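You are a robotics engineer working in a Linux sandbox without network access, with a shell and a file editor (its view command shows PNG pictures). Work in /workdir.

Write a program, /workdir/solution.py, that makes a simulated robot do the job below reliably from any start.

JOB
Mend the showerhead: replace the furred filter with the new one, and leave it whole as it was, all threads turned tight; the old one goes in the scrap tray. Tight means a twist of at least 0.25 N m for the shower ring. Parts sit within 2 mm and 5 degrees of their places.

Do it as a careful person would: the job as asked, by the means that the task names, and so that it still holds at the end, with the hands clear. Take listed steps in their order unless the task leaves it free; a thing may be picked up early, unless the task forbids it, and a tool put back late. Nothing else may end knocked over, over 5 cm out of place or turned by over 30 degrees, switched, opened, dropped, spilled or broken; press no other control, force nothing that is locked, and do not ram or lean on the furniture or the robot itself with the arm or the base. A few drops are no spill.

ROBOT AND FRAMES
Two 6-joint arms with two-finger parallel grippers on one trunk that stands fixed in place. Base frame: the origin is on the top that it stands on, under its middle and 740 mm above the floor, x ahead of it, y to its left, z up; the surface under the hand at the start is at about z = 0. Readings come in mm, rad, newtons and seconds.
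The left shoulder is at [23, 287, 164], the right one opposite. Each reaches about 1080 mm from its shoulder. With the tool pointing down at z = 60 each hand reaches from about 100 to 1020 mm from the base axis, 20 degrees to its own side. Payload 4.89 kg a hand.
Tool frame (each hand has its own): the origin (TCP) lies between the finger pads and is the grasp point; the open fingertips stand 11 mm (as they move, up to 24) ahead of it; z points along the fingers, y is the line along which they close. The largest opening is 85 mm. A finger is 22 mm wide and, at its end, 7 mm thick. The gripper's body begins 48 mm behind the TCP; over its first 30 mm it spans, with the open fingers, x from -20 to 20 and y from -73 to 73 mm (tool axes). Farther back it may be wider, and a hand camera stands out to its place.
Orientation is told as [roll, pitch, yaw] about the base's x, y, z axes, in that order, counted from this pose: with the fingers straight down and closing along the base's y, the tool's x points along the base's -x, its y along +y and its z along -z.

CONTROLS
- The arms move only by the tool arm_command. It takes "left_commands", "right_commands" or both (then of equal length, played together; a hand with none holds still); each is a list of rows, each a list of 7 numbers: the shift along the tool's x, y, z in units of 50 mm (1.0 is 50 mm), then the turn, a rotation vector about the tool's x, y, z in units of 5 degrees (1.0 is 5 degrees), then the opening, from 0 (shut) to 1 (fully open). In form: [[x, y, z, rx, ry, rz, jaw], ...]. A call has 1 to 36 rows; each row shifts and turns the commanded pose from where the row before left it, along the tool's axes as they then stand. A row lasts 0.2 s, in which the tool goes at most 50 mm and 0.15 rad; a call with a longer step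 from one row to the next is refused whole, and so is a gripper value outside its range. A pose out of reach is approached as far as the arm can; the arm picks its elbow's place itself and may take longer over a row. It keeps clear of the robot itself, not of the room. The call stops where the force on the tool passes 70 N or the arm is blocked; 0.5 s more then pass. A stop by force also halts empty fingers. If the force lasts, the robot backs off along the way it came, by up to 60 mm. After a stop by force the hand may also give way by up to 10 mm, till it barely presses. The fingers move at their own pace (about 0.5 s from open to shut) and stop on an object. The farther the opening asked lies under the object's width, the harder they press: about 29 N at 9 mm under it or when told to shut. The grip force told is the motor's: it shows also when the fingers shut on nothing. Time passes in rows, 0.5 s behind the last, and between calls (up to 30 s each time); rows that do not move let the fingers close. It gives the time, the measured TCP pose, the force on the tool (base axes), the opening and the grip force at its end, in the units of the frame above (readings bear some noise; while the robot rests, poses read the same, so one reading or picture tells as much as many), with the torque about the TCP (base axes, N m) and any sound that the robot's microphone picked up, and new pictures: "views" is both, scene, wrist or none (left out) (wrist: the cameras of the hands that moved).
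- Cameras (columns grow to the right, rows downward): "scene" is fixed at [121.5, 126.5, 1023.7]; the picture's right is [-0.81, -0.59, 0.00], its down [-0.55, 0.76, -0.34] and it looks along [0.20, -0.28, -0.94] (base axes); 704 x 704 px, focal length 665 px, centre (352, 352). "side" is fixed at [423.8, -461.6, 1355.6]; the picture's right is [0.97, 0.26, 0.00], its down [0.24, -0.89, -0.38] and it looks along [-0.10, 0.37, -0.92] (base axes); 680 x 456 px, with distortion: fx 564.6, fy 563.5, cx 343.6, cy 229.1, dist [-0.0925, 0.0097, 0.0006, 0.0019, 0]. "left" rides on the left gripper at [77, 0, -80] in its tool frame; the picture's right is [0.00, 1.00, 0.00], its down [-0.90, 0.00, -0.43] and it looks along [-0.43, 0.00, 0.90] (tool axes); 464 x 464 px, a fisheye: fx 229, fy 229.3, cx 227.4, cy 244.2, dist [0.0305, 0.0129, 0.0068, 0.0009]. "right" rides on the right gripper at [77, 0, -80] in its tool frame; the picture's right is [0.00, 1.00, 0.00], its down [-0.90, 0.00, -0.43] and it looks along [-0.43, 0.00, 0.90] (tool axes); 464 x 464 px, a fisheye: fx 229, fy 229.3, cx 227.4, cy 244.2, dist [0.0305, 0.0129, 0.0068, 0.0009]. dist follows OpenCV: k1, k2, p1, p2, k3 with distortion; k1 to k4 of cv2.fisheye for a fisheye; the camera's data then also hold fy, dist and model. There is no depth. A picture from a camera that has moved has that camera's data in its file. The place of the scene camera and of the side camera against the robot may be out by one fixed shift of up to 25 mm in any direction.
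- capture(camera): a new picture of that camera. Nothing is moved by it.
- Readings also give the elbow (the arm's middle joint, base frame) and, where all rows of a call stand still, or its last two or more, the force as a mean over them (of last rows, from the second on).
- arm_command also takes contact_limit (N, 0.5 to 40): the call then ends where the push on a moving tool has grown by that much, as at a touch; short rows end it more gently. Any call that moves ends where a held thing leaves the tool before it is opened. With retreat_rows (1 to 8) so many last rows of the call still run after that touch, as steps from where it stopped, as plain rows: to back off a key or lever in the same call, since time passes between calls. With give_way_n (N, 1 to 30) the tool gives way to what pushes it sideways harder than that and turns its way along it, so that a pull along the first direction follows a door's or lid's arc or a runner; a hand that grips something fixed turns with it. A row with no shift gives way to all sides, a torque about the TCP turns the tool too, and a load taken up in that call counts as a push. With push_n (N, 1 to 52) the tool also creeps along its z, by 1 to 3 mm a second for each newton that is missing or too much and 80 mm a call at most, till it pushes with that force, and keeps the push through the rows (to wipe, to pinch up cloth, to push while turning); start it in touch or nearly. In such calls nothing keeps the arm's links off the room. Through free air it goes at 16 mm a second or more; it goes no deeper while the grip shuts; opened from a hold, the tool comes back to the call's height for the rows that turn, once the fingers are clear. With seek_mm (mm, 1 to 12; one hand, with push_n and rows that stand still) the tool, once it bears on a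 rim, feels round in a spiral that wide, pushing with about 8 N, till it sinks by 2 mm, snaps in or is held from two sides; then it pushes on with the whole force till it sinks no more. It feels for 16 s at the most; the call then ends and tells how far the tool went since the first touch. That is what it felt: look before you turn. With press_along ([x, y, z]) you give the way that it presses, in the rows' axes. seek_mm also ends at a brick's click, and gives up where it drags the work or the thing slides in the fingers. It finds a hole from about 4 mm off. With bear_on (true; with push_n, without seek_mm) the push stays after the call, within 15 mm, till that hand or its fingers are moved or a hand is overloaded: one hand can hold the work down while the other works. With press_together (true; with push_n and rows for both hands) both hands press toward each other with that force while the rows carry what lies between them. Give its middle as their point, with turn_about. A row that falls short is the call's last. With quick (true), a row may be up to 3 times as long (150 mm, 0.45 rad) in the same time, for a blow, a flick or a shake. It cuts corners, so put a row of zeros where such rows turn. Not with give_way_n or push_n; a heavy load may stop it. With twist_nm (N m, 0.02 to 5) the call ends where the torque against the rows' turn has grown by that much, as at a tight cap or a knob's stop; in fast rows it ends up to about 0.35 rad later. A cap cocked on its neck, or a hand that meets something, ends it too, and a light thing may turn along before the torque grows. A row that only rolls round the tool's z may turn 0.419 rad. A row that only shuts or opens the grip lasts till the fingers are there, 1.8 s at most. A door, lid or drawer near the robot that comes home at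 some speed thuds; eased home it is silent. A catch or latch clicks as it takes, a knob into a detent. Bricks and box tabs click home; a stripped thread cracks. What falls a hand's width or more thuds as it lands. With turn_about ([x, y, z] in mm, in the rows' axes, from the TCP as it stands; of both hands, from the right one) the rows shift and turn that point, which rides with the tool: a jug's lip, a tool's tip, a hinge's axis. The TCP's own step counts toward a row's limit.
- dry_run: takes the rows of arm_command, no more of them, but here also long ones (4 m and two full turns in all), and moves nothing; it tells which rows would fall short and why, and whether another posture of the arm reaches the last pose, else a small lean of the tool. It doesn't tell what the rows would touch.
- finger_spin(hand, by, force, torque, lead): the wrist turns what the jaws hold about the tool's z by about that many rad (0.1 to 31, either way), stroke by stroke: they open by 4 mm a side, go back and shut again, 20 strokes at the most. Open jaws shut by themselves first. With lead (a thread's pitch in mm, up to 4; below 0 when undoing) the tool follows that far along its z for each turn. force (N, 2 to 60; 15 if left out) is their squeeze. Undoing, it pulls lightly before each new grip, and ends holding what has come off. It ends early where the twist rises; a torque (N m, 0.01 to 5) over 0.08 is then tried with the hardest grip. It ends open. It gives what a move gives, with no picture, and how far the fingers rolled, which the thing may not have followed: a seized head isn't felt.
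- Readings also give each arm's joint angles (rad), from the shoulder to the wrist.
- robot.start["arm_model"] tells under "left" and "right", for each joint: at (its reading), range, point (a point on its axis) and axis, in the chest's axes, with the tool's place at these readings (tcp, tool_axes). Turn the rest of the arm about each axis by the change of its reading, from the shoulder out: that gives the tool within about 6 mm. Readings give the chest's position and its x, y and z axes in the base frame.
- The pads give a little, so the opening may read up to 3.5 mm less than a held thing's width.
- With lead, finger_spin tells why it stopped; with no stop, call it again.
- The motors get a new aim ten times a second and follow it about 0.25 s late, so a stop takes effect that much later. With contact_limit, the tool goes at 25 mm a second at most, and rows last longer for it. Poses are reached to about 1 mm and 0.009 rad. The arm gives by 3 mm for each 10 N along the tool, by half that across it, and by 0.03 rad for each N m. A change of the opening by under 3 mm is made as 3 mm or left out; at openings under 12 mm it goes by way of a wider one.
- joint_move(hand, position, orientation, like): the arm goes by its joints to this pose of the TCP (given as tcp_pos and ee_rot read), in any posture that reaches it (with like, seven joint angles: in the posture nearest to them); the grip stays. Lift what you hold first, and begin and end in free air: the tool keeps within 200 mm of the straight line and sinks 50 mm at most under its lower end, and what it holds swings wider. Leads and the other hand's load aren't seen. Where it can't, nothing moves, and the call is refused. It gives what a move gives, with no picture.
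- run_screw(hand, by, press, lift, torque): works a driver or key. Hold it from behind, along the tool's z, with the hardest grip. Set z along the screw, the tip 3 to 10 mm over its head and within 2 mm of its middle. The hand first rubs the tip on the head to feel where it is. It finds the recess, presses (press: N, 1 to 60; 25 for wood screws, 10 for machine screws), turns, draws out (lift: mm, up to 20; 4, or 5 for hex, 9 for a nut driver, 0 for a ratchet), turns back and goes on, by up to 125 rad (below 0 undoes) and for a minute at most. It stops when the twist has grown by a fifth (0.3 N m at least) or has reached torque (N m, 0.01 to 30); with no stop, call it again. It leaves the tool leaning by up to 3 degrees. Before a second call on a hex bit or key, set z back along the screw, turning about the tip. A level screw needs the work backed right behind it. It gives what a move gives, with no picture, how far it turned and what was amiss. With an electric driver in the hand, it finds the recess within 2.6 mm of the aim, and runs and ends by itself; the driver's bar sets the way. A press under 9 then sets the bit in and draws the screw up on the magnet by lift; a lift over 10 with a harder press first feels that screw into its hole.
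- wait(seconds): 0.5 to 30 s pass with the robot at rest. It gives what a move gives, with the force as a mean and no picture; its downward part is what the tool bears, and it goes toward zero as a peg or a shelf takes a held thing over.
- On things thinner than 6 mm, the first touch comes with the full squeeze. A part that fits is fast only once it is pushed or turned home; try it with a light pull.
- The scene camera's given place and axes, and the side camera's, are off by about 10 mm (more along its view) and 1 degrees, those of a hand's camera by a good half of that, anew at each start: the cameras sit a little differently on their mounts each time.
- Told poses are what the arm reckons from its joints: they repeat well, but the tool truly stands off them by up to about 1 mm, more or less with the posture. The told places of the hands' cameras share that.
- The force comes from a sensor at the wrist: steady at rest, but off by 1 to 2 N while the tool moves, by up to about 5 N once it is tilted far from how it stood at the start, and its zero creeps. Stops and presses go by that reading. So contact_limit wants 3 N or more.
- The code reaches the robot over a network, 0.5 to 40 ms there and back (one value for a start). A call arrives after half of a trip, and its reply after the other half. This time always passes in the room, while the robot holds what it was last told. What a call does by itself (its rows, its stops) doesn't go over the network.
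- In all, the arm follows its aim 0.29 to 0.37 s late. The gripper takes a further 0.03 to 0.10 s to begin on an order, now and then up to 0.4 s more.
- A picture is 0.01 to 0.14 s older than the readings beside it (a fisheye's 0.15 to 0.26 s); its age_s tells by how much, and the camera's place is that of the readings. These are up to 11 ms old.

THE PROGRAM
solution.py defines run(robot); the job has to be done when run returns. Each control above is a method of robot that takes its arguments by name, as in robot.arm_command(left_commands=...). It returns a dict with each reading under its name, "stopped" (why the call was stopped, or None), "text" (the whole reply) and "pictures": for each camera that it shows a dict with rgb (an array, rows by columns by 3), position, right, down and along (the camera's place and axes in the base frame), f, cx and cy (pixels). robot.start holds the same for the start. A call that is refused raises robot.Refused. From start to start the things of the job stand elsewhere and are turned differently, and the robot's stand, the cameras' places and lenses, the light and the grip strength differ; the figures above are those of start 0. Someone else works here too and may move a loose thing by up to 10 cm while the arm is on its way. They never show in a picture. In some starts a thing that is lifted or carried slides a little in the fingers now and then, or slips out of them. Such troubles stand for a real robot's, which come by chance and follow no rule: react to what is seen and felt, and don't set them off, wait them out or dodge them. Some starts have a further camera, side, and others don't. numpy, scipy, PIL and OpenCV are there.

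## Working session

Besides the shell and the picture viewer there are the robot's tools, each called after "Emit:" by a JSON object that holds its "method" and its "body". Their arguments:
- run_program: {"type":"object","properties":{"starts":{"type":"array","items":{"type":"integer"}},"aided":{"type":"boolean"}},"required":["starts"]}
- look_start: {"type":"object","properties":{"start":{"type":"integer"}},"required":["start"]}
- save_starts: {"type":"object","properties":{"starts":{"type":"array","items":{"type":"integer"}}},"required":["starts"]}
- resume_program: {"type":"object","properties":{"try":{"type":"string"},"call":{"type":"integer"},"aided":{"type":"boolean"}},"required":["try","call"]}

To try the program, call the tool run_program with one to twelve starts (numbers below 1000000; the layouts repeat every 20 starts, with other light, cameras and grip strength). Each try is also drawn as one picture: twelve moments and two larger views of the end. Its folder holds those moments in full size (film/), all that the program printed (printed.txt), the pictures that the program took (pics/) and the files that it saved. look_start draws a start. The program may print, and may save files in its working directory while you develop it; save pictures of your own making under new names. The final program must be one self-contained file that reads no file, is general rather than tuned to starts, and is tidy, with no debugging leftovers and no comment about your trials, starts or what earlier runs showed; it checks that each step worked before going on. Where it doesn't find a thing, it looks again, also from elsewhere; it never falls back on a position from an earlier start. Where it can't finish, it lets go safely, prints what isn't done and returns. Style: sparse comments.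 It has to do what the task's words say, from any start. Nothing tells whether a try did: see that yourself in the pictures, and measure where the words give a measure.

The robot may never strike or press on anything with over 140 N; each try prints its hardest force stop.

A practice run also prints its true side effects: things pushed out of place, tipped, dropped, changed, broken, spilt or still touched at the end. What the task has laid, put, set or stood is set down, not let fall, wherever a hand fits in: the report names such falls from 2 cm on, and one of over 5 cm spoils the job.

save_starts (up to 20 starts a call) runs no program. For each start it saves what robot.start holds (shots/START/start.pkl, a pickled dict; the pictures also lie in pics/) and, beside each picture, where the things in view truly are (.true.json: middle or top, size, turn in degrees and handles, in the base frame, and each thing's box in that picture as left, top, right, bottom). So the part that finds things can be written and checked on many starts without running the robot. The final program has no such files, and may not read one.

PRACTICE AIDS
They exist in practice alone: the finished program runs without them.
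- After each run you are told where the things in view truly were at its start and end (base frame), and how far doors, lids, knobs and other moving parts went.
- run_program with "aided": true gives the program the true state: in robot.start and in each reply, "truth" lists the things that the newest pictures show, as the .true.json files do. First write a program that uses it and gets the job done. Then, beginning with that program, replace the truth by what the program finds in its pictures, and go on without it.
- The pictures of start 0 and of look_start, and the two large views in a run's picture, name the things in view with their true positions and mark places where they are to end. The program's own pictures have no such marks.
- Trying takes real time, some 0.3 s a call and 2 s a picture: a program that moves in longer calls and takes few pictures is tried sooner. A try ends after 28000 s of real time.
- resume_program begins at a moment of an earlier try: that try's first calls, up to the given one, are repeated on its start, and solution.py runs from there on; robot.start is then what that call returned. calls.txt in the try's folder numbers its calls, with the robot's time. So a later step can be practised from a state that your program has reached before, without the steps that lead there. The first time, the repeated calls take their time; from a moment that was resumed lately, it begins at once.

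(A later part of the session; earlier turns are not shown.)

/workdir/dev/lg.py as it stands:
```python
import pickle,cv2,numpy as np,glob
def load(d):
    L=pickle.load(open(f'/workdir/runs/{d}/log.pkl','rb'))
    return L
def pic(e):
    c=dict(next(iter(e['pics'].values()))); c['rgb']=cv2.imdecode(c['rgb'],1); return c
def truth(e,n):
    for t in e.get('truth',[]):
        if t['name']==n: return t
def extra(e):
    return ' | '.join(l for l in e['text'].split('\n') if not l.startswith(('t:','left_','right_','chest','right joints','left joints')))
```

```bash
cd /workdir/dev; cat p_robot.py
```

```text
class Mishap(Exception):
    """A step went wrong and can be tried again."""


class Unfinished(Exception):
    """The job cannot go on."""


def tool_axes(yaw, pitch=0.0):
    """Fingers down at no pitch; a positive pitch swings them towards the camera's side."""
    return turned(UP * yaw) @ np.diag([-1.0, 1.0, -1.0]) @ turned([0, pitch, 0])


def line(start, end, count):
    """Steps in the tool's axes between two stances of x, y, z, yaw and pitch."""
    tools = [tool_axes(*stance[3:]) for stance in np.linspace(start, end, count + 1)]
    return np.array([[*((end - start)[:3] @ a / count), *Rotation.from_matrix(a.T @ b).as_rotvec()]
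                     for a, b in zip(tools, tools[1:])])


def distance(a, b):
    return np.linalg.norm(np.asarray(a)[..., :2] - np.asarray(b)[..., :2], axis=-1)


class Hand:
    """One arm, moved in base coordinates."""

    def __init__(self, robot, side):
        self.robot, self.side, self.mount = robot, side, np.zeros(6)
        self.read(robot.start)
        self.jaw = min(self.width, 85.0)

    def read(self, reply):
        def value(name):
            return np.array(reply[f"{self.side}_{name}"], float)

        self.tcp, self.width = value("tcp_pos"), float(value("grip_width"))
        self.tool = Rotation.from_euler("xyz", value("ee_rot")).as_matrix() @ tool_axes(0.0)
        joints = value("joint angles")
        wound = joints[6] - joints[0] if self.side == "left" else joints[0] - joints[6]
        yaw = np.arctan2(-self.tool[0, 1], self.tool[1, 1])
        self.yaw = yaw + 2 * np.pi * np.round((wound - yaw) / (2 * np.pi))
        self.pitch = np.arctan2(self.tool[2, 0], -self.tool[2, 2])
        self.reply = reply
        return reply.get("stopped")

    def commands(self, steps, opening):
        """Rows from steps of mm and rad in the tool's axes."""
        rows = [[*map(float, s[:3] / 50), *map(float, np.degrees(s[3:]) / 5), opening / 85] for s in steps]
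        return {f"{self.side}_commands": rows}

    def play(self, steps, **options):
        """Returns why the steps were stopped, if they were."""
        for first in range(0, len(steps), 36):
            stopped = self.read(self.robot.arm_command(**self.commands(steps[first:first + 36], self.jaw), **options))
            if stopped:
                return stopped
        return None

    @property
    def stance(self):
        return np.r_[self.tcp, self.yaw, self.pitch]

    def reaches(self, opening, *stances):
        way = np.array([self.stance, *stances])
        steps = np.vstack([line(start, end, 10) for start, end in zip(way, way[1:])])
        return "every row is in reach" in self.robot.dry_run(**self.commands(steps, opening))["text"]

    def move(self, xy=None, z=None, yaw=None, pitch=0.0, step=30.0):
        goal = np.r_[self.tcp[:2] if xy is None else xy[:2], self.tcp[2] if z is None else z,
                     self.yaw if yaw is None else yaw, pitch]
        way = goal - self.stance
        steps = line(self.stance, goal, int(np.ceil(max(np.linalg.norm(way[:3]) / step, np.hypot(*way[3:]) / 0.13, 1))))
        steps[0, 3] += np.clip(Rotation.from_matrix(self.tool.T @ tool_axes(self.yaw, self.pitch)).as_rotvec()[0], -0.05, 0.05)
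        stopped = self.play(steps)
        left = goal - self.stance
        if stopped or np.linalg.norm(left[:3]) > 12 or np.hypot(*left[3:]) > 0.15:
            raise Mishap(stopped or "the hand didn't get where it was sent")

    def settle(self, xy, z, pitch=0.0):
        self.move(xy, z, pitch=pitch, step=10)
        for _ in range(2):
            if distance(self.tcp, xy) > 0.45:
                self.move(0.3 * self.tcp[:2] + 0.7 * xy[:2], pitch=pitch)

    def plumb(self, z, step):
        count = int(np.ceil(max(abs(z - self.tcp[2]) / step, 1)))
        return line(self.stance, np.r_[self.tcp[:2], z, self.yaw, self.pitch], count)

    def lower(self, z, step=2.0):
        """Go down to this height, or to a touch."""
        return self.play(self.plumb(z, step), contact_limit=4)

    def rise(self, z, step=10.0):
        if z > self.tcp[2] + 1 and self.play(self.plumb(z, step)):
            raise Mishap("the lift was stopped")

    def fingers(self, opening):
        self.jaw = opening
        self.play(np.zeros((4, 6)))

    def look(self):
        self.play(np.zeros((1, 6)), views="wrist")
        return View(self.reply["pictures"][self.side], self.tcp, self.tool, self.width, self.mount)

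    def rock(self, turn):
        """Turn about the tool's axis with a light push."""
        self.play(np.tile([0, 0, 0, 0, 0, turn / 5], (5, 1)), push_n=5)

    def spin(self, by, torque):
        stopped = self.read(self.robot.finger_spin(hand=self.side, by=by, force=25, torque=torque,
                                                   lead=float(np.copysign(THREAD_LEAD, by))))
        return stopped or ""


@dataclass(frozen=True)
class Part:
    """width is across the grip; grip (the TCP) and waist are heights over the foot, seat is the foot's over the rim."""
    name: str
    shape: Shape
    width: float
    grip: float
    seat: float
    waist: float


SHOWER_RING = Part("shower ring", RING, 57.5, 22.0, -5.5, 7.5)
SPRAY_PLATE = Part("spray plate", PLATE, 41.0, 32.5, -6.0, 7.5)
OLD_FILTER = Part("furred filter", FILTER, 12.0, 35.5, -18.0, 3.0)
NEW_FILTER = Part("new filter", FILTER, 12.0, 35.5, -18.0, 3.0)
TRAY_FLOOR = 4.0
THREAD_LEAD = 2.0
RING_HOME = -9.0
TWISTS = (0.4, 0.4, 0.35, 0.3)
IN_BORE_OPENING = 15.5
HOVER = 53.0
LEVEL = 0.08
# A part that leans less than STEEP drops upright when set down; the hand can tip it by the span of TIP_PITCHES.
STEEP = 1.1
TIP_YAW = -np.pi / 2
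TIP_PITCHES = (-0.8, 1.27)
VIEWPOINTS = ((300, 0, 300), (320, -170, 280), (400, 150, 300), (400, 0, 330))
# The idle arm leans back, so that the working arm reaches the whole board.
IDLE_WAY = ((290, -100, 420), (190, -130, 640), (40, -190, 700))


class Job:
    def __init__(self, robot):
        self.hand, self.other = Hand(robot, "left"), Hand(robot, "right")
        self.head = upright(0, 0, 12 + RIM_OVER_BOARD)
        self.board = self.tray = self.held = self.first_place = None
        self.places, self.failed_yaws = {}, []
        self.grey = 0.0
        self.offset, self.hang, self.span = np.zeros(2), 0.0, 0.0

    @property
    def rim(self):
        return self.head[2]

    @property
    def floor(self):
        return self.rim - RIM_OVER_BOARD

    def on_head(self, xy):
        return distance(xy, self.head) < 26

    def support(self, xy):
        return self.rim if self.on_head(xy) else self.floor

    def clear_idle_arm(self):
        self.other.rise(340)
        for *xy, z in IDLE_WAY:
            self.other.move(xy, z, 0.0)

    # Looking

    def overview(self, viewpoint):
        self.hand.rise(self.rim + HOVER)
        self.hand.jaw = 85.0
        self.hand.move(viewpoint[:2], viewpoint[2], 0.0)
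        return self.hand.look()

    def survey(self):
        """Find the board, the head, the tray and the new filter."""
        heads, widest = [], None
        self.hand.rise(310)
        for viewpoint in VIEWPOINTS:
            view = self.overview(viewpoint)
            board = find_board(view, self.floor)
            if board is None:
                continue
            if self.board is None or board.size.prod() > 1.05 * self.board.size.prod():
                self.board, widest = board, view
            heads += find_discs(view, board, self.rim + 6, 29)[:2]
            if self.tray is None:
                self.tray = find_tray(view, board, self.floor + 16)
            for xy in find_green(view, board, self.floor + 5)[:1]:
                self.places.setdefault(NEW_FILTER, xy)
            if self.tray is not None and NEW_FILTER in self.places:
                if any(self.measure_head(xy) for xy in heads):
                    # Once more, now that the camera is calibrated.
                    self.board = find_board(widest, self.floor) or self.board
                    self.board.clutter = self.board.clutter[distance(self.board.clutter, self.places[NEW_FILTER]) > 38]
                    return
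                heads = []
        raise Unfinished("the showerhead, the new filter and the scrap tray weren't all found")

    def measure_head(self, xy):
        """Calibrate the camera on the head from all round, and feel how high the head is."""
        hand = self.hand
        hand.mount[:] = 0
        hand.move(xy, self.rim + 138, 0.0)
        views = [hand.look()]
        head, quality = fit_head(views[0], upright(*xy, self.rim))
        if quality < 0.5 and not nozzles(views[0], head + [0, 0, SPRAY_PLATE.seat, 0, 0]):
            return False
        head[2] = self.rim
        for yaw, back, z in ((0, 77, HOVER), (np.pi / 2, 0, HOVER), (0, 0, HOVER), (-np.pi / 2, 0, HOVER),
                             (-np.pi / 2, 77, HOVER), (-np.pi, 0, HOVER), (-np.pi, 0, 138)):
            hand.move(head[:2] - back * tool_axes(yaw)[:2, 0], self.rim + z, yaw)
            views.append(hand.look())
        head, quality = calibrate(views, head)
        if quality < 0.5:
            return False
        top = SPRAY_PLATE.seat + PLATE.height + 1 + fingertip(0)
        hand.jaw = 0.0
        hand.move(head, self.rim + top + 12, 0.0)
        if not hand.lower(self.rim + top - 12, 1.0):
            hand.rise(self.rim + HOVER)
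            return False
        head[2] = hand.tcp[2] - top
        hand.rise(self.rim + HOVER)
        self.head, _ = calibrate(views, head)
        self.first_place = self.head[:2].copy()
        self.grey = face_colour(views[3], self.head, 12, 11, blueness)
        self.places.update({part: self.head[:2] for part in (SHOWER_RING, SPRAY_PLATE, OLD_FILTER)})
        return True

    def sight_head(self, view, shape, rise=0.0):
        """Update the head's place from a shape that sits on it."""
        guess = self.head + [0, 0, rise, 0, 0]
        for reach in (4, 14):
            pose, quality = fit([view], shape, seek([view], shape, guess, reach))
            if self.looks_like(SPRAY_PLATE, view, pose, quality) if shape is PLATE else quality > 0.58:
                self.head[:2] = pose[:2]
                return True
        return False

    def looks_like(self, part, view, pose, quality):
        if part is SHOWER_RING:
            return quality > 0.62
        if part is SPRAY_PLATE:
            return quality > 0.2 and nozzles(view, pose)
        green = face_colour(view, pose, 3, 17, redness) < GREEN
        brown = face_colour(view, pose, 3, 17, blueness) < self.grey - 0.18
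        return quality > 0.5 and (green if part is NEW_FILTER else brown and not green)

    def seated(self, part, view):
        """The part's pose if the view shows it in its place in the head."""
        if part is SHOWER_RING:
            guess = self.head + [0, 0, (RING_HOME + part.seat) / 2, 0, 0]
            pose, quality = fit([view], FITTED_RING, seek([view], FITTED_RING, guess, 4))
            return pose if quality > 0.52 and distance(pose, guess) < 4 else None
        found = self.sight_head(view, PLATE, part.seat) if part is SPRAY_PLATE else self.sight_head(view, OPEN_HEAD)
        pose = self.head + [0, 0, part.seat, 0, 0]
        return pose if found and self.looks_like(part, view, pose, 1.0) else None

    def obstacles(self, but=None):
        others = [xy + circle(12)[:, :2] * part.shape.radius for part, xy in self.places.items() if part is not but]
        return cKDTree(np.vstack([self.board.clutter, *others]))

    def free_yaw(self, part, xy, yaws=np.arange(-6, 4) * np.pi / 6):
        """Of the yaws that the arm reaches here, the one that leaves the most room round the fingers."""
        obstacles = self.obstacles(part)
        heights = self.rim + HOVER, (self.rim + part.seat if self.on_head(xy) else self.floor) + part.grip - 8

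        def merit(yaw):
            knuckles = xy + np.outer([-1, 1], tool_axes(yaw)[:2, 1]) * (part.width / 2 + 30)
            room = 30 if self.on_head(xy) else min(obstacles.query(knuckles)[0].min(), 30)
            return room - 4 * abs(yaw) - 1.5 * sum(abs(yaw - failed) < 0.2 for failed in self.failed_yaws)

        self.hand.rise(self.rim + HOVER)
        return next((yaw for yaw in sorted(yaws, key=merit, reverse=True)
                     if self.hand.reaches(part.width + 24, *([*xy, z, yaw, 0] for z in heights))), None)

    def hover(self, part, xy, yaw):
        self.hand.rise(self.rim + HOVER)
        self.hand.jaw = part.width + 18
        self.hand.move(xy, self.rim + HOVER, yaw)
        return self.hand.look()

    def glance(self, part, xy, follow=True):
        """The part's pose if it lies about here, flat and free, or sits in the head."""
        yaw = self.free_yaw(part, xy)
        if yaw is None:
            return None
        view = self.hover(part, xy, yaw)
        if self.on_head(xy):
            return self.seated(part, view)
        pose, quality = fit([view], part.shape, seek([view], part.shape, upright(*xy, self.floor), 18))
        room = min(self.board.margin(pose[:2]) - 6, self.obstacles(part).query(pose[:2])[0])
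        if room < part.shape.radius or quality < 0.45 or not self.looks_like(part, view, pose, quality):
            return None
        return self.glance(part, pose[:2], False) if follow and distance(pose, xy) > 6 else pose

    def study(self, part, xy):
        """The part's pose, however it lies about here."""
        views = [self.hover(part, xy, yaw) for yaw in np.arange(1, -3, -1) * np.pi / 2
                 if self.free_yaw(part, xy, [yaw]) is not None]
        if len(views) < 2:
            return None
        support = self.support(xy) - 6 * self.on_head(xy)
        pose, quality = fit_leaning(views, part.shape, xy, support)
        if quality > 0.6 and any(self.looks_like(part, view, pose, quality) for view in views):
            if tilt_of(pose) < LEVEL and abs(pose[2] - self.floor) < 3:
                pose, _ = fit(views, part.shape, upright(*pose[:2], self.floor))
            return pose
        pose, quality = fit_leaning(views, OVERTURNED[part.shape], xy, support)
        if quality > 0.62 and (part.shape is not FILTER or any(self.looks_like(part, view, pose, quality) for view in views)):
            return turned_over(pose, part.shape.height)
        return None

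    def candidates(self, part, view):
        """Where the view suggests that the part may be, nearest to its last place first."""
        if part is NEW_FILTER:
            places = find_green(view, self.board, self.floor + 5)
        else:
            radius, height = part.shape.clear[0]
            places = find_discs(view, self.board, self.floor + height, radius, 21 if part is SHOWER_RING else 0)
            places += find_strays(view, self.board, self.floor, self.obstacles(part))
        kept = [self.head[:2].copy()]
        for xy in places:
            if min(distance(xy, kept + [at for other, at in self.places.items() if other is not part])) > 20:
                kept.append(xy)
        return sorted(kept, key=lambda xy: distance(xy, self.places[part]) + 40 * self.on_head(xy))

    def sightings(self, part):
        """Look where the part was last, then all over the board."""
        yield self.glance(part, self.places[part])
        for viewpoint in VIEWPOINTS:
            for xy in self.candidates(part, self.overview(viewpoint)):
                yield self.glance(part, xy)
                yield self.study(part, xy)

    def locate(self, part):
        for pose in self.sightings(part):
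            if pose is not None:
                self.places[part] = placed(UP * part.waist, pose)[:2]
                return pose
        raise Unfinished(f"the {part.name} wasn't found")

    # Handling

    def pick(self, part, pose):
        """Take a level part from above."""
        hand, xy, z = self.hand, pose[:2], pose[2] + part.grip
        if part is SHOWER_RING and self.on_head(xy):
            return self.unscrew()
        hand.move(yaw=self.free_yaw(part, xy))
        if part.shape is FILTER and self.on_head(xy):
            hand.fingers(IN_BORE_OPENING)
        hand.settle(xy, z + 20)
        self.descend(part, z, 2.5)
        self.offset = np.array([(pose[:3] - hand.tcp) @ hand.tool[:, 0], 0.0])
        self.clasp(part, part.width, pose[2])

    def pick_askew(self, part, pose, yaw, pitch=0.0):
        """Take a leaning or overturned part by its widest line, or a filter by its knob where that stands up."""
        hand, tool = self.hand, tool_axes(yaw, pitch)
        if part.shape is FILTER and tilt_of(pose) < STEEP:
            width, tips = part.width, placed(UP * 23, pose) - UP * 11
        else:
            width, tips = 2 * part.shape.radius - 0.7, placed(UP * part.waist, pose) - UP * 8
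            tips[2] = max(tips[2], min(self.support(tips) + 2, tips[2] + 5))
        goal = tips - fingertip(width) * tool[:, 2] + 11 * np.sign(pitch) * tool[:, 0]
        hand.jaw = width + 16
        hand.move(goal, self.rim + HOVER, yaw)
        hand.settle(goal, self.rim + HOVER, pitch)
        self.descend(part, goal[2], 6)
        self.clasp(part, width, pose[2] + part.shape.lowest(tilt_of(pose)))

    def descend(self, part, z, slack):
        self.hand.lower(z)
        if self.hand.tcp[2] > z + slack:
            raise Mishap(f"the fingers met something on their way to the {part.name}")

    def clasp(self, part, width, foot):
        hand = self.hand
        hand.fingers(max(width - 12, 0))
        self.held, self.span, self.hang = part, width, hand.tcp[2] - foot
        if not self.holding():
            raise Mishap(f"the {part.name} wasn't caught")

    def holding(self):
        return self.held is not None and abs(self.hand.width - self.span) < 3.5

    def check_hold(self, view):
        """The held part must still sit in the fingers as it was taken."""
        hand, shape = self.hand, self.held.shape
        taken = upright(*(hand.tcp[:2] + hand.tool[:2, :2] @ self.offset), hand.tcp[2] - self.hang)
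        pose, quality = fit([view], shape, seek([view], shape, taken, 3, 0.75))
        if not self.holding() or quality < 0.3 or distance(pose, taken) > 1.6:
            raise Mishap(f"the {self.held.name} slid in the fingers")

    def carry(self, xy, spare=0.0):
        """Take the held part to this place, as low as what lies under the way allows."""
        hand = self.hand
        way = np.linspace(hand.tcp[:2], xy[:2], 40)
        if distance(way, self.head).min() < 69:
            foot = self.rim + (19 if self.held is not SPRAY_PLATE and self.on_head(self.places[SPRAY_PLATE]) else 8)
        elif self.obstacles(self.held).query(way)[0].min() < 50 or self.board.margin(way).min() < 30:
            foot = self.floor + 38
        else:
            foot = self.floor + 12
        try:
            if abs(foot + self.hang + spare - hand.tcp[2]) > 1.5:
                hand.move(z=foot + self.hang + spare, step=7)
            hand.move(xy, step=20)
        finally:
            self.places[self.held] = hand.tcp[:2]
        if not self.holding():
            raise Mishap(f"the {self.held.name} slipped out of the fingers")

    def release(self, opening):
        part, self.held = self.held, None
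        self.places[part] = self.hand.tcp[:2]
        self.hand.fingers(opening)
        self.hand.rise(self.rim + HOVER, 6)

    def set_down(self, height):
        """Lower the held part till it touches, and let go."""
        hand = self.hand
        if not hand.lower(height + self.hang + 14, 4):
            hand.lower(height + self.hang - 8)
        if not self.holding():
            raise Mishap(f"the {self.held.name} slipped out of the fingers")
        self.release(self.span + 14)

    def park(self, part, spare=0.0):
        """Set the held part down on a bare place of the board."""
        bare = self.board.bare
        room = np.minimum(self.obstacles(part).query(bare)[0], 75) + 0.5 * np.minimum(self.board.margin(bare), 125)
        spot = bare[np.argmax(room - 0.15 * distance(bare, self.head))]
        if distance(self.hand.tcp, self.head) < 30:
            self.carry(self.head[:2] + (spot - self.head[:2]) * 72 / distance(spot, self.head), spare)
        self.carry(spot, spare)
        self.set_down(self.floor)

    def tipping_spot(self, part):
        """A bare place beyond the head, with room for the hand to lean both ways."""
        bare = self.board.bare[self.board.margin(self.board.bare) > 75]
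        bare = bare[bare[:, 1] < self.head[1] - 150]
        sweep = bare[:, None] + np.outer(np.linspace(-130, 130, 14), tool_axes(TIP_YAW)[:2, 0])
        room = np.minimum(self.obstacles(part).query(sweep)[0].min(1), 70)
        return bare[np.argmax(room - 0.1 * distance(bare, self.head))]

    def set_right(self, part, pose):
        """Bring a leaning or overturned part a step nearer to lying upright."""
        hand, xy, tilt = self.hand, self.places[part], tilt_of(pose)
        spot = self.tipping_spot(part)
        level = tilt > np.pi - 0.15
        facing = TIP_YAW if level else np.arctan2(pose[3], -pose[4])
        if tilt > STEEP and distance(xy, spot) < 25 and abs(facing - TIP_YAW) < 0.5:
            self.pick_askew(part, pose, facing, TIP_PITCHES[0])
            hand.rise(self.floor + 60)
            hand.move(spot, yaw=TIP_YAW, pitch=min(TIP_PITCHES[0] + tilt, TIP_PITCHES[1]))
            hand.lower(self.floor + 10)
            return self.release(self.span + 20)
        yaws = facing + np.arange(-2, 3) * np.pi * (1 / 4 if level else 1)
        yaw = self.free_yaw(part, xy, yaws[(yaws > -3.5) & (yaws < 2)])
        if yaw is None:
            raise Unfinished(f"the {part.name} lies out of reach")
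        self.pick_askew(part, pose, yaw)
        if tilt < STEEP:
            return self.park(part)
        self.carry(spot)
        hand.move(yaw=TIP_YAW if level or np.cos(yaw - facing) > 0 else -TIP_YAW)
        self.set_down(self.floor)

    def discard(self, part):
        hand = self.hand
        for _ in range(3):
            self.carry(self.tray - 45 * hand.tool[:2, 0])
            tray = find_tray(hand.look(), self.board, self.floor + 16)
            if tray is None:
                break
            moved, self.tray = distance(tray, self.tray), tray
            if moved < 20:
                self.carry(tray)
                self.set_down(self.floor + TRAY_FLOOR)
                view, pose = self.hover(part, tray, hand.yaw), upright(*tray, self.floor + TRAY_FLOOR)
                if not face_colour(view, pose, 13, 5, redness) < RED < face_colour(view, pose, 28, 0, redness):
                    raise Mishap(f"the {part.name} wasn't seen in the scrap tray")
                return
        self.park(part)
        self.find_tray_again()
        raise Mishap("the scrap tray wasn't where it had been")

    def find_tray_again(self):
        for viewpoint in VIEWPOINTS:
            tray = find_tray(self.overview(viewpoint), self.board, self.floor + 16)
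            if tray is not None:
                self.tray = tray
                return
        raise Unfinished("the scrap tray wasn't found")

    def insert(self, part):
        """Put the held part on its seat in the head."""
        hand = self.hand
        self.carry(self.head[:2] - 72 * hand.tool[:2, 0])
        view = hand.look()
        self.check_hold(view)
        if not (self.sight_head(view, PLATE, SPRAY_PLATE.seat) if part is SHOWER_RING else self.sight_head(view, OPEN_HEAD)):
            raise Mishap("the head wasn't seen")
        aim = self.head[:2] - hand.tool[:2, :2] @ self.offset
        self.carry(aim)
        home = self.rim + part.seat + self.hang
        (self.feel_for_thread if part is SHOWER_RING else self.feel_for_bore)(aim, home)
        if not self.holding():
            raise Mishap(f"the {part.name} slipped out of the fingers")
        if hand.tcp[2] > home + 1.5:
            raise Mishap(f"the {part.name} didn't go in")
        self.release(IN_BORE_OPENING if part.shape is FILTER else part.width + 14)
        if self.seated(part, self.hover(part, self.head, hand.yaw)) is None:
            raise Mishap(f"the {part.name} doesn't sit right")

    def feel_for_bore(self, aim, home):
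        hand = self.hand
        z = self.rim + 3 + self.hang
        for shift in np.vstack([np.zeros(3), circle(6) * 0.7, circle(9) * 1.4]):
            hand.rise(z)
            hand.settle(aim + shift[:2], z)
            hand.lower(home - 3, 1.2)
            if hand.tcp[2] < home + 1.5 or not self.holding():
                return
            z = hand.tcp[2] + 2.5

    def feel_for_thread(self, aim, home):
        hand = self.hand
        hand.settle(aim, hand.tcp[2])
        hand.lower(home - 3, 1.2)
        for turn in (-0.5, 0.5) * 3:
            if hand.tcp[2] < home + 1 or hand.tcp[2] > home + 8 or not self.holding():
                return
            hand.rock(turn)

    def let_go(self):
        """Free the hand, setting down what it holds."""
        if self.holding():
            try:
                self.park(self.held, spare=6.0)
            except Mishap:
                if self.holding():
                    self.set_down(self.floor)
        if self.held is not None:
            self.release(self.hand.width + 4 if self.on_head(self.hand.tcp) else self.span + 14)
        self.hand.rise(self.rim + HOVER, 6)

    def bring(self, part, deliver):
        self.failed_yaws = []
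        for _ in range(12):
            try:
                pose = self.locate(part)
                if part is OLD_FILTER and distance(self.places[part], self.tray) < 42:
                    return
                if tilt_of(pose) > LEVEL:
                    self.set_right(part, pose)
                    continue
                self.pick(part, pose)
                return deliver(part)
            except Mishap as mishap:
                print(f"Trying again: {mishap}.")
                self.failed_yaws.append(self.hand.yaw)
                self.let_go()
        raise Unfinished(f"the {part.name} couldn't be handled")

    # The thread

    def reach_round_ring(self, foot):
        hand = self.hand
        hand.jaw = SHOWER_RING.width + 18
        hand.move(self.head, self.rim + HOVER, 0.0)
        hand.settle(self.head, self.rim + foot + SHOWER_RING.grip + 20)
        hand.lower(self.rim + foot + SHOWER_RING.grip, 3)

    def unscrew(self):
        hand = self.hand
        self.reach_round_ring(RING_HOME)
        if not any("come off" in hand.spin(-20, 1.2) for _ in range(2)):
            hand.fingers(SHOWER_RING.width + 18)
            raise Mishap("the shower ring didn't come off")
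        hand.jaw = SHOWER_RING.width - 12
        self.held, self.span, self.hang, self.offset = SHOWER_RING, SHOWER_RING.width, SHOWER_RING.grip, np.zeros(2)

    def screw_on(self, ring):
        hand = self.hand
        self.insert(ring)
        self.reach_round_ring(ring.seat)
        hand.spin(18, TWISTS[0])
        tight = any("torque" in hand.spin(4, twist) and abs(hand.reply["fingers rolled"]) < 0.5 for twist in TWISTS)
        hand.fingers(ring.width + 18)
        if not tight:
            raise Mishap("the shower ring didn't get tight")
        if not any(self.sight_head(self.hover(ring, self.head, yaw), WHOLE_HEAD) for yaw in (0, -np.pi / 2, -np.pi)):
            raise Mishap("the shower ring didn't run down its thread")

    def slide_head_back(self):
        """Turning the ring makes the head creep in its chocks."""
        if distance(self.head, self.first_place) > 1:
            self.reach_round_ring(RING_HOME)
            self.hand.fingers(SHOWER_RING.width - 12)
            self.hand.settle(self.first_place, self.hand.tcp[2])
            self.hand.fingers(SHOWER_RING.width + 18)


def run(robot):
    job = Job(robot)
    steps = [
        ("make room", job.clear_idle_arm),
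        ("find the parts", job.survey),
        ("take the ring off", lambda: job.bring(SHOWER_RING, job.park)),
        ("take the spray plate out", lambda: job.bring(SPRAY_PLATE, job.park)),
        ("scrap the furred filter", lambda: job.bring(OLD_FILTER, job.discard)),
        ("fit the new filter", lambda: job.bring(NEW_FILTER, job.insert)),
        ("fit the spray plate", lambda: job.bring(SPRAY_PLATE, job.insert)),
        ("screw the ring on tight", lambda: job.bring(SHOWER_RING, job.screw_on)),
        ("slide the head back to its place", job.slide_head_back),
    ]
    try:
        while steps:
            steps[0][1]()
            steps.pop(0)
        print("The showerhead is mended.")
    except (Unfinished, Mishap, robot.Refused) as trouble:
        print(f"Stopped: {trouble}. Not done: {', '.join(name for name, _ in steps)}.")
    try:
        job.let_go()
        job.hand.rise(job.rim + 200, 20)
    except (Mishap, robot.Refused) as trouble:
        print(f"The hand may not be clear: {trouble}.")
```

```bash
cd /workdir/dev; cat p_vision.py
```

```text
"""Replace the showerhead's filter with the left arm, guided by its wrist camera and by touch."""
from dataclasses import dataclass

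import cv2
import numpy as np
from scipy.optimize import least_squares
from scipy.spatial import cKDTree
from scipy.spatial.transform import Rotation


@dataclass(frozen=True)
class Shape:
    """A round thing in mm: its clear and its faint edges (radius, height), and solids (r0, r1, z0, z1)."""
    clear: tuple
    faint: tuple
    solids: tuple

    @property
    def edges(self):
        return self.clear + self.faint

    @property
    def radius(self):
        return max(radius for radius, _ in self.edges)

    @property
    def height(self):
        return max(height for _, height in self.edges)

    def lowest(self, tilt):
        return min(z * np.cos(tilt) - r * np.sin(tilt) for _, r, *heights in self.solids for z in heights)


# Loose parts count from their foot, the head from the rim of its bore.
RING = Shape(((29.1, 15), (20.9, 15)), (), ((20.9, 29.1, 12, 15), (25.7, 29.1, 0, 12)))
FITTED_RING = Shape(RING.clear[:1], (), RING.solids)
PLATE = Shape(((20.5, 17),), ((24.5, 9), (24.5, 6)), ((0, 20.5, 0, 17), (0, 24.5, 6, 9)))
FILTER = Shape(((20.5, 5), (6, 17)), ((20.5, 1),), ((0, 20.5, 1, 5), (0, 6, 5, 17)))
OVERTURNED = {
    RING: Shape(((29.1, 15), (20.9, 4)), ((29.1, 0),), ((20.9, 29.1, 0, 4), (25, 29.1, 4, 15))),
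    PLATE: Shape(((16.8, 17), (24.5, 11)), ((20.3, 17), (24.5, 8)),
                 ((0, 20.5, 0, 8), (0, 24.5, 8, 11), (16.8, 20.3, 11, 17))),
    FILTER: Shape(((20.5, 16),), ((20.5, 12), (6, 0)), ((0, 20.5, 12, 16), (0, 6, 0, 12))),
}
WHOLE_HEAD = Shape(((29.1, 6), (20.5, 11)), (), ((0, 29.1, -9, 6), (0, 20.5, 6, 11)))
OPEN_HEAD = Shape(((25.2, 0), (20.8, 0)), (), ((20.8, 25.2, -18, 0),))
RIM_OVER_BOARD = 40.0
RED, GREEN = 0.3, -0.55
UP = np.array([0.0, 0.0, 1.0])


def turned(vector):
    return Rotation.from_rotvec(vector).as_matrix()


def upright(x, y, z):
    """A pose is x, y, z and the tilts about x and y."""
    return np.array([x, y, z, 0.0, 0.0])


def placed(points, pose):
    return points @ turned([pose[3], pose[4], 0.0]).T + pose[:3]


def tilt_of(pose):
    return np.hypot(*pose[3:])


def turned_over(pose, height):
    """The same thing's pose, counted from its other face."""
    way, tilt = np.arctan2(pose[4], pose[3]), tilt_of(pose) - np.pi
    return np.r_[placed(UP * height, pose), tilt * np.cos(way), tilt * np.sin(way)]


def circle(count):
    a = np.arange(count) * 2 * np.pi / count
    return np.column_stack([np.cos(a), np.sin(a), 0 * a])


def fingertip(opening):
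    """How far the fingertips stand ahead of the TCP."""
    return 11 + 54.9 * (np.sqrt(1 - (opening / 114.3 - 0.092) ** 2) - 0.759)


class View:
    """A wrist picture. mount is the correction of the camera's told place and axes."""

    def __init__(self, picture, tcp, tool, opening, mount):
        self.picture, self.tcp, self.tool, self.opening, self.mount = picture, tcp, tool, opening, mount
        self.axes = np.column_stack([picture["right"], picture["down"], picture["along"]])
        self.image = cv2.GaussianBlur(np.sqrt(picture["rgb"].astype(np.float32) + 4), (0, 0), 0.7)

    @property
    def eye(self):
        return self.picture["position"] + self.axes @ self.mount[:3]

    def project(self, points):
        c = self.picture
        q = (points - self.eye) @ (self.axes @ turned(self.mount[3:]))
        r = np.hypot(q[..., 0], q[..., 1]) + 1e-9
        t = np.arctan2(r, q[..., 2])
        d = t * np.polyval([*c["dist"][::-1], 1.0], t * t) / r
        return np.stack([c["cx"] + c["f"] * d * q[..., 0], c["cy"] + c["fy"] * d * q[..., 1]], -1)

    def sample(self, pixels):
        grid = pixels.reshape(-1, pixels.shape[-2], 2).astype(np.float32)
        found = cv2.remap(self.image, grid[..., 0], grid[..., 1], cv2.INTER_CUBIC, borderMode=cv2.BORDER_REPLICATE)
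        return found.reshape(*pixels.shape[:-1], 3)

    def shows(self, points):
        """Which points lie in the picture and not behind the gripper."""
        pixels = self.project(points)
        size = np.array(self.image.shape[1::-1])
        seen = ((pixels > 4) & (pixels < size - 5)).all(-1)
        seen &= np.linalg.norm(pixels - [self.picture["cx"], self.picture["cy"]], axis=-1) < 0.55 * size[0]
        eye = (self.eye - self.tcp) @ self.tool
        ray = (points - self.tcp) @ self.tool - eye
        tip = fingertip(self.opening)
        for x in (12.5, 6, 0, -6, -12.5):
            t = (x - eye[0]) / np.minimum(ray[..., 0], -1e-6)
            out, z = abs(eye[1] + t * ray[..., 1]) - self.opening / 2, eye[2] + t * ray[..., 2]
            finger = (z < tip + 1.5) & (out > -1.2) & (out < 10 + 0.7 * (tip - z))
            seen &= ~((t < 1) & (finger | (z < -25)))
        return seen

    def colours(self, points):
        """Log of red, green and blue at these points."""
        return 2 * np.log(np.maximum(self.sample(self.project(points)), 1.0))


def outline(view, shape, pose, count=72):
    """Points of the shape's edges that the view shows, with their edge's number, pixels and normals."""
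    outward = np.tile(circle(count), (len(shape.edges), 1))
    number = np.repeat(np.arange(len(shape.edges)), count)
    radius, height = np.array(shape.edges, float)[number].T
    points = outward * radius[:, None] + UP * height[:, None]
    sight = (view.eye - pose[:3]) @ turned([pose[3], pose[4], 0.0]) - points
    sight /= np.linalg.norm(sight, axis=1, keepdims=True)
    path = points[:, None] + sight[:, None] * np.arange(0.6, 60)[:, None]
    r, z = np.hypot(path[..., 0], path[..., 1]), path[..., 2]
    seen = view.shows(placed(points, pose))
    for r0, r1, z0, z1 in shape.solids:
        seen &= ~((r > r0 + 0.1) & (r < r1 - 0.1) & (z > z0 + 0.1) & (z < z1 - 0.1)).any(1)
    points, outward = points[seen], outward[seen]
    pixels = view.project(placed(points, pose))
    along = view.project(placed(points + 0.1 * np.cross(UP, outward), pose)) - pixels
    normals = along[:, ::-1] * [1, -1] / (np.linalg.norm(along, axis=1, keepdims=True) + 1e-9)
    return points, number[seen], pixels, normals


class Trace:
    """The picture's edges that lie next to a shape's outline."""

    def __init__(self, view, shape, pose, reach):
        self.view = view
        self.points, self.number, pixels, self.normals = outline(view, shape, pose)
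        self.found, self.weight = pixels, np.zeros(len(pixels))
        if not len(pixels):
            return
        steps = np.arange(-reach - 1, reach + 1.01, 0.25)
        profile = view.sample(pixels[:, None] + self.normals[:, None] * steps[:, None])
        slope = np.linalg.norm(profile[:, 4:] - profile[:, :-4], axis=2)
        before, at, after, steps = slope[:, :-2], slope[:, 1:-1], slope[:, 2:], steps[3:-3]
        score = np.where((at >= before) & (at > after), np.sqrt(at) * np.exp(-0.5 * (steps / reach) ** 2), 0)
        best = np.arange(len(pixels)), score.argmax(1)
        fine = (before - after)[best] / np.minimum((before - 2 * at + after)[best], -1e-6)
        self.found = pixels + self.normals * (steps[best[1]] + 0.125 * np.clip(fine, -1, 1))[:, None]
        self.weight = np.clip(at[best] / 0.5, 0, 1) * (score[best] > 0)

    def gaps(self, pose):
        return ((self.view.project(placed(self.points, pose)) - self.found) * self.normals).sum(1)


def agreement(view, shape, pose):
    """The share of each clear edge that the picture bears out; the least of them."""
    trace = Trace(view, shape, pose, 3)
    if len(trace.points) < 25:
        return 0.0
    match = trace.weight * np.exp(-0.5 * (trace.gaps(pose) / 0.9) ** 2)
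    return min(match[trace.number == k].sum() / max((trace.number == k).sum(), 12) for k in range(len(shape.clear)))


def seek(views, shape, pose, reach, step=1.0, rises=(0.0,)):
    """The shift of the pose that puts its outline on the most contrast."""
    line = np.arange(-reach, reach + 0.01, step)
    shifts = np.stack(np.meshgrid(line, line, rises), -1).reshape(-1, 3)
    score = np.zeros(len(shifts))
    for view in views:
        points, _, _, normals = outline(view, shape, pose, 40)
        if len(points):
            pixels = view.project(placed(points, pose) + shifts[:, None])
            contrast = np.linalg.norm(view.sample(pixels + normals * step) - view.sample(pixels - normals * step), axis=2)
            score += np.sqrt(contrast).mean(1)
    return pose + [*shifts[score.argmax()], 0, 0]


def fit(views, shape, pose, free=(0, 1), reaches=(4, 3, 2)):
    """Refine the free entries of the pose. Returns it with its agreement in the worst view."""
    basis = np.diag([1, 1, 1, 0.03, 0.03])[list(free)]
    for reach in reaches:
        traces = [Trace(view, shape, pose, reach) for view in views]

        def misfit(x):
            return np.concatenate([0.05 * x] + [t.weight * t.gaps(pose + x @ basis) for t in traces])

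        pose = pose + least_squares(misfit, np.zeros(len(basis)), loss="cauchy", f_scale=0.5, max_nfev=12).x @ basis
    return pose, min(agreement(view, shape, pose) for view in views)


def fit_leaning(views, shape, xy, support):
    """Like fit, for a thing that may lean any way. Returns the mean agreement of the views."""
    fits = []
    for lean in np.vstack([np.zeros(3), circle(6) * 0.25, circle(10) * 0.6, circle(12), circle(14) * 1.4]):
        middle = turned(lean) @ UP * shape.height / 2
        guess = np.r_[xy - middle[:2], support - shape.lowest(np.linalg.norm(lean)), lean[:2]]
        guess = seek(views, shape, guess, 18, 1.5, (-12, -6, 0, 6, 12, 18))
        pose, _ = fit(views, shape, guess, range(5), (5, 4, 3, 2))
        fits.append((pose, np.mean([agreement(view, shape, pose) for view in views])))
    return max(fits, key=lambda found: found[1])


def fit_head(view, guess):
    """Where the whole head seems to be to a camera that may sit well off its told place."""
    guesses = [seek([view], WHOLE_HEAD, guess + [0, 0, rise, 0, 0], 22, 1.5) for rise in (-16, -8, 0, 8, 16)]
    return max((fit([view], WHOLE_HEAD, pose, (0, 1, 2)) for pose in guesses), key=lambda found: found[1])


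def calibrate(views, head):
    """Fit the camera's mount, in place, and the head's x and y to views of it from all round."""
    mount = views[0].mount
    scale = np.array([1, 1, 1, 0.002, 0.002, 0.002])
    x = np.r_[mount / scale, head[:2]]
    for afresh, reach in ((True, 2), (True, 2), (False, 3), (False, 2)):
        traces = [Trace(view, WHOLE_HEAD, fit_head(view, head)[0] if afresh else head, reach) for view in views]

        def misfit(x):
            mount[:] = x[:6] * scale
            return np.concatenate([0.1 * x[:6]] + [t.weight * t.gaps(upright(*x[6:], head[2])) for t in traces])

        x = least_squares(misfit, x, loss="soft_l1" if afresh else "cauchy", f_scale=0.5).x
        mount[:] = x[:6] * scale
        head = upright(*x[6:], head[2])
    return head, np.median([agreement(view, WHOLE_HEAD, head) for view in views])


def redness(colours):
    """Above RED on the tray, below GREEN on the new filter, near zero on blue, grey and brown."""
    return colours[..., 0] - 2 * colours[..., 1] + colours[..., 2]


def blueness(colours):
    return colours[..., 2] - colours[..., 0]


def face_colour(view, pose, radius, height, measure):
    points = placed(circle(48) * radius + UP * height, pose)
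    points = points[view.shows(points)]
    return float(np.median(measure(view.colours(points)))) if len(points) > 5 else 0.0


def nozzles(view, pose):
    """Whether the spray plate's outer circle of 18 nozzles shows."""
    line = np.arange(-2, 2.1, 0.5)
    shifts = np.stack(np.meshgrid(line, line, [18.5]), -1).reshape(-1, 1, 3)
    waves = abs(np.fft.rfft(view.colours(placed(circle(144) * 16.8 + shifts, pose)).mean(-1))) / 144
    best = waves[waves[:, 18].argmax()]
    return best[18] > 0.6 * (np.linalg.norm(best[8:40]) + 0.02)


class Plan:
    """A view laid flat on a level plane."""
    CELL = 1.5

    def __init__(self, view, height, reach=480):
        line = np.arange(-reach, reach, self.CELL)
        self.xy = np.stack(np.meshgrid(line + view.eye[0], line + view.eye[1], indexing="ij"), -1)
        points = np.dstack([self.xy, np.full(self.xy.shape[:2], float(height))])
        self.seen = view.shows(points)
        self.colours = cv2.GaussianBlur(view.colours(points), (0, 0), 1.0)

    def blobs(self, mask, least):
        """The points of each patch of at least so many square mm, largest first."""
        mask = cv2.morphologyEx((mask & self.seen).astype(np.uint8), cv2.MORPH_OPEN, np.ones((3, 3), np.uint8))
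        _, labels, stats, _ = cv2.connectedComponentsWithStats(mask)
        areas = stats[1:, cv2.CC_STAT_AREA] * self.CELL ** 2
        return [self.xy[labels == k + 1] for k in np.argsort(-areas) if areas[k] >= least]

    def band_mean(self, image, inner, outer):
        line = np.arange(-30, 31) * self.CELL
        r = np.hypot(*np.meshgrid(line, line))
        kernel = ((r >= inner) & (r <= outer)).astype(np.float32)
        return cv2.filter2D(image.astype(np.float32), -1, kernel / kernel.sum())

    def peaks(self, score, least, most=4):
        places = []
        while len(places) < most and score.max() > least:
            places.append(self.xy[np.unravel_index(score.argmax(), score.shape)])
            score = np.where(np.linalg.norm(self.xy - places[-1], axis=-1) < 35, -1, score)
        return places


class Board:
    """The blue work board: a rectangle, with its bare places and the clutter on it."""

    def __init__(self, plan, points, bare):
        centre, size, angle = cv2.minAreaRect(points.astype(np.float32))
        self.centre, self.size = np.array(centre), np.array(size)
        self.axes = turned([0, 0, np.radians(angle)])[:2, :2]
        self.blue = float(np.median(blueness(plan.colours)[bare]))
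        self.bare = points[::23]
        self.clutter = np.vstack([[[1e4, 1e4]], *plan.blobs(self.covered(plan, 0.2), 20)])[::3]

    def margin(self, xy):
        """How far inside the board's edge."""
        return (self.size / 2 - abs((xy - self.centre) @ self.axes)).min(-1)

    def covered(self, plan, contrast):
        return (self.blue - blueness(plan.colours) > contrast) & (self.margin(plan.xy) > 12)


def find_board(view, height):
    plan = Plan(view, height)
    blue = blueness(plan.colours)
    usable = plan.seen & (redness(plan.colours) < RED)
    levels = np.clip(blue[usable] * 100 + 128, 0, 255).astype(np.uint8)
    split = (cv2.threshold(levels, 0, 255, cv2.THRESH_OTSU)[0] - 128) / 100
    bare = usable & (blue > split) & (redness(plan.colours) > GREEN)
    patches = plan.blobs(bare, 80000)
    return Board(plan, patches[0], bare) if patches else None


def find_discs(view, board, height, radius, hole=0.0):
    """Places on the board where something round lies that is neither blue, green nor red."""
    plan = Plan(view, height)
    thing = np.clip((board.blue - blueness(plan.colours) - 0.1) / 0.2, 0, 1) * plan.seen
    thing *= (redness(plan.colours) > GREEN) & (redness(plan.colours) < RED)
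    score = plan.band_mean(thing, hole + 1, radius - 1) - plan.band_mean(thing, radius + 6, radius + 12)
    if hole:
        score -= plan.band_mean(thing, 0, hole - 8)
    return plan.peaks(np.where(board.margin(plan.xy) > 0, score, -1), 0.3)


def find_strays(view, board, height, known):
    """Places on the board where something lies that isn't among the known obstacles."""
    plan = Plan(view, height)
    stray = board.covered(plan, 0.17)
    stray[stray] = known.query(plan.xy[stray])[0] > 5
    return [patch.mean(0) for patch in plan.blobs(stray, 150)]


def find_green(view, board, height):
    plan = Plan(view, height)
    patches = plan.blobs(redness(plan.colours) < GREEN, 300)
    places = [p.mean(0) for p in patches if len(p) * plan.CELL ** 2 < 3500]
    return sorted((p for p in places if board.margin(p) > -130), key=lambda p: -board.margin(p))


def find_tray(view, board, height):
    plan = Plan(view, height)
    for patch in plan.blobs(redness(plan.colours) > RED, 3000):
        centre, size, _ = cv2.minAreaRect(patch.astype(np.float32))
        if 70 < min(size) and max(size) < 140 and board.margin(np.array(centre)) > -130:
            return np.array(centre)
    return None
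```

```bash
cd /workdir/dev; cat kin.py; cat k3.py; cat hook.py; cat show.py; ls ../runs | tail -30
```

```text
import pickle,numpy as np
from scipy.spatial.transform import Rotation as R
from scipy.optimize import least_squares
S=pickle.load(open('/workdir/shots/0/start.pkl','rb')); M=S['arm_model']; CH=np.array(S['chest position'])
def fk(side,q):
    m=M[side]; Rm=np.eye(3); t=np.zeros(3); pts=[]
    for j,a in zip([dict(point=p,axis=x,at=t) for p,x,t in zip(m['point'],m['axis'],m['at'])],q):
        p=Rm@np.array(j['point'])+t; pts.append(p+CH); r=R.from_rotvec(Rm@np.array(j['axis'])*(a-j['at'])).as_matrix()
        Rm=r@Rm; t=r@(t-p)+p
    return Rm@np.array(m['tcp'])+t+CH, Rm@np.array(m['tool_axes']).T, np.array(pts)
def ik(side,p,T,q0=None):
    q0=np.array(S[side+'_joint angles']) if q0 is None else q0
    def full(x): return np.r_[x[:2],0,x[2:]]
    def f(x):
        a,b,_=fk(side,full(x)); return np.r_[a-p,200*R.from_matrix(b.T@T).as_rotvec()]
    r=least_squares(f,np.delete(q0,2)); return full(r.x),np.abs(r.fun).max()
def down(yaw): return R.from_rotvec([0,0,yaw]).as_matrix()@np.diag([-1.,1,-1])
if __name__=='__main__':
    np.set_printoptions(precision=2,suppress=True,linewidth=200)
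    print(M['left'].keys()); 
    print(np.array(M['left']['range']).T)
    print(fk('left',S['left_joint angles']))
    for z in (60,105,200,300):
        print('z',z,'  x ->',list(range(150,560,50)))
        for y in range(300,-101,-50):
            print(f'{y:5d}',[int(fk('left',ik('left',np.array([x,y,z]),down(0))[0])[2][3][1]) for x in range(150,560,50)])


TRUE = {'shower ring': 'shower ring', 'spray plate': 'spray plate', 'furred filter': 'furred filter', 'new filter': 'filter'}
def true(job, part):
    for t in job.hand.reply.get('truth', []):
        if t['name'] == TRUE[part.name]: return [int(x) for x in t['centre']], t['tilt']
def drop(job, part, angle, offset, inward=True):
    h = job.hand; d = np.array([np.cos(np.radians(angle)), np.sin(np.radians(angle))])
    s = -1 if inward else 1
    job.carry(job.head[:2]); z = h.tcp[2]
    h.move(job.head[:2] + d * (offset - s * 22), z)
    step = np.r_[s * d * 20, 0] @ h.tool
    rows = [[*(step / 50).tolist(), 0, 0, 0, o / 85] for o in (h.jaw, part.width + 25, part.width + 25)]
    h.jaw = part.width + 25
    h.read(h.robot.arm_command(left_commands=rows)); h.rise(job.rim + HOVER)
    job.held = None; job.places[part] = h.tcp[:2]

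class Dropper(Job):
    def __init__(self, robot):
        super().__init__(robot); self.rng = np.random.default_rng(SEED + int(abs(robot.start['left_tcp_pos'][0] * 10))); self.robot = robot; self.stage = 0
    def bring(self, part, deliver):
        todo = [self.stage in self.stages]; self.stage += 1
        self.robot.log[0]['mount'], self.robot.log[0]['head'] = self.hand.mount.copy(), self.head.copy()
        def wrapped(p):
            if todo[0]:
                todo[0] = False; inward = self.stage > 3
                if inward: a = np.degrees(np.arctan2(*(self.places[p] - self.head[:2])[::-1]))
                else: a = self.rng.uniform(-90, 20) if p is not OLD_FILTER else self.rng.uniform(50, 75)
                a += self.rng.uniform(-20, 20); o = self.rng.uniform(20, 44)
                drop(self, p, a, o, inward); self.hand.look(); t = true(self, p)
                print('DROP', p.name.split()[0], f'az{a:.0f} o{o:.0f}', t and (int(distance(t[0], self.head)), t[0][2], t[1]))
                raise Mishap('x')
            return deliver(p)
        return super().bring(part, wrapped)
    @property
    def stages(self):
        if not hasattr(self, '_s'): self._s = set(self.rng.permutation(6)[:DROPS].tolist())
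        return self._s
    def set_right(self, part, pose):
        super().set_right(part, pose); t = true(self, part)
        print(f'  right {np.degrees(tilt_of(pose)):.0f} ->', t and t[1])
Job = Dropper
SEED, DROPS = 0, 3


import pickle as _pickle, sys as _sys, traceback as _tb
class _Proxy:
    def __init__(s, robot):
        s.robot, s.log, s.Refused, s.start = robot, [], robot.Refused, robot.start
        s.add('start', {}, robot.start)
    def add(s, name, kw, r):
        e = {k: v for k, v in r.items() if k not in ('pictures', 'scene', 'side', 'left', 'right')}
        e['pics'] = {k: {**v, 'rgb': cv2.imencode('.png', v['rgb'])[1]} for k, v in (r.get('pictures') or {}).items() if k == 'left'}
        e['call'], e['kw'] = name, kw
        e['stack'] = [f.name for f in _tb.extract_stack() if f.filename == __file__ and f.name not in ('add', 'f', 'run', '_run', '<lambda>', 'play', '<genexpr>')]
        s.log.append(e)
    def __getattr__(s, name):
        def f(**kw):
            r = getattr(s.robot, name)(**kw); s.add(name, kw, r); return r
        return f
_run = run
def run(robot):
    p = _Proxy(robot)
    try: _run(p)
    finally: _pickle.dump(p.log, open('log.pkl', 'wb'))
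import sys
from lg import *
np.set_printoptions(precision=1,suppress=True,linewidth=220)
L=load(sys.argv[1]); a=int(sys.argv[2]) if len(sys.argv)>2 else 0; b=int(sys.argv[3]) if len(sys.argv)>3 else len(L)
prev={}
for i,e in enumerate(L):
    ch=[]
    for t in e.get('truth',[]):
        if t['name'] in('filter','furred filter','spray plate','shower ring','showerhead','scrap tray'):
            k=(tuple(int(x) for x in t['centre']),t['tilt'])
            if prev.get(t['name'])!=k: ch.append(f"{t['name'].split()[-1] if t['name']!='furred filter' else 'old'}{k[0]}t{k[1]}".replace(' ',''))
            prev[t['name']]=k
    if a<=i<b and 'left_tcp_pos' not in e: print(i,e['call'],e['text'][:90])
    elif a<=i<b: print(i,f"{e['t']:.0f}",'>'.join(e['stack'][-3:]),np.array(e['left_tcp_pos']),f"y{e['left_ee_rot'][2]:.1f} w{e['left_grip_width']}",'F',np.array(e['left_contact_force']),(e.get('stopped') or '')[:70],'SHORT' if 'out of reach' in e.get('text','') else '',e.get('sound',''),' '.join(ch))
022_start4
022_start9
023_start104
023_start112
023_start120
023_start121
023_start123
023_start125
023_start126
023_start127
023_start129
023_start130
023_start133
023_start135
024_start108
024_start60
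024_start62
024_start63
024_start65
024_start66
024_start69
024_start70
024_start73
024_start75
024_start83
024_start98
025_start108
025_start112
025_start60
025_start62
```

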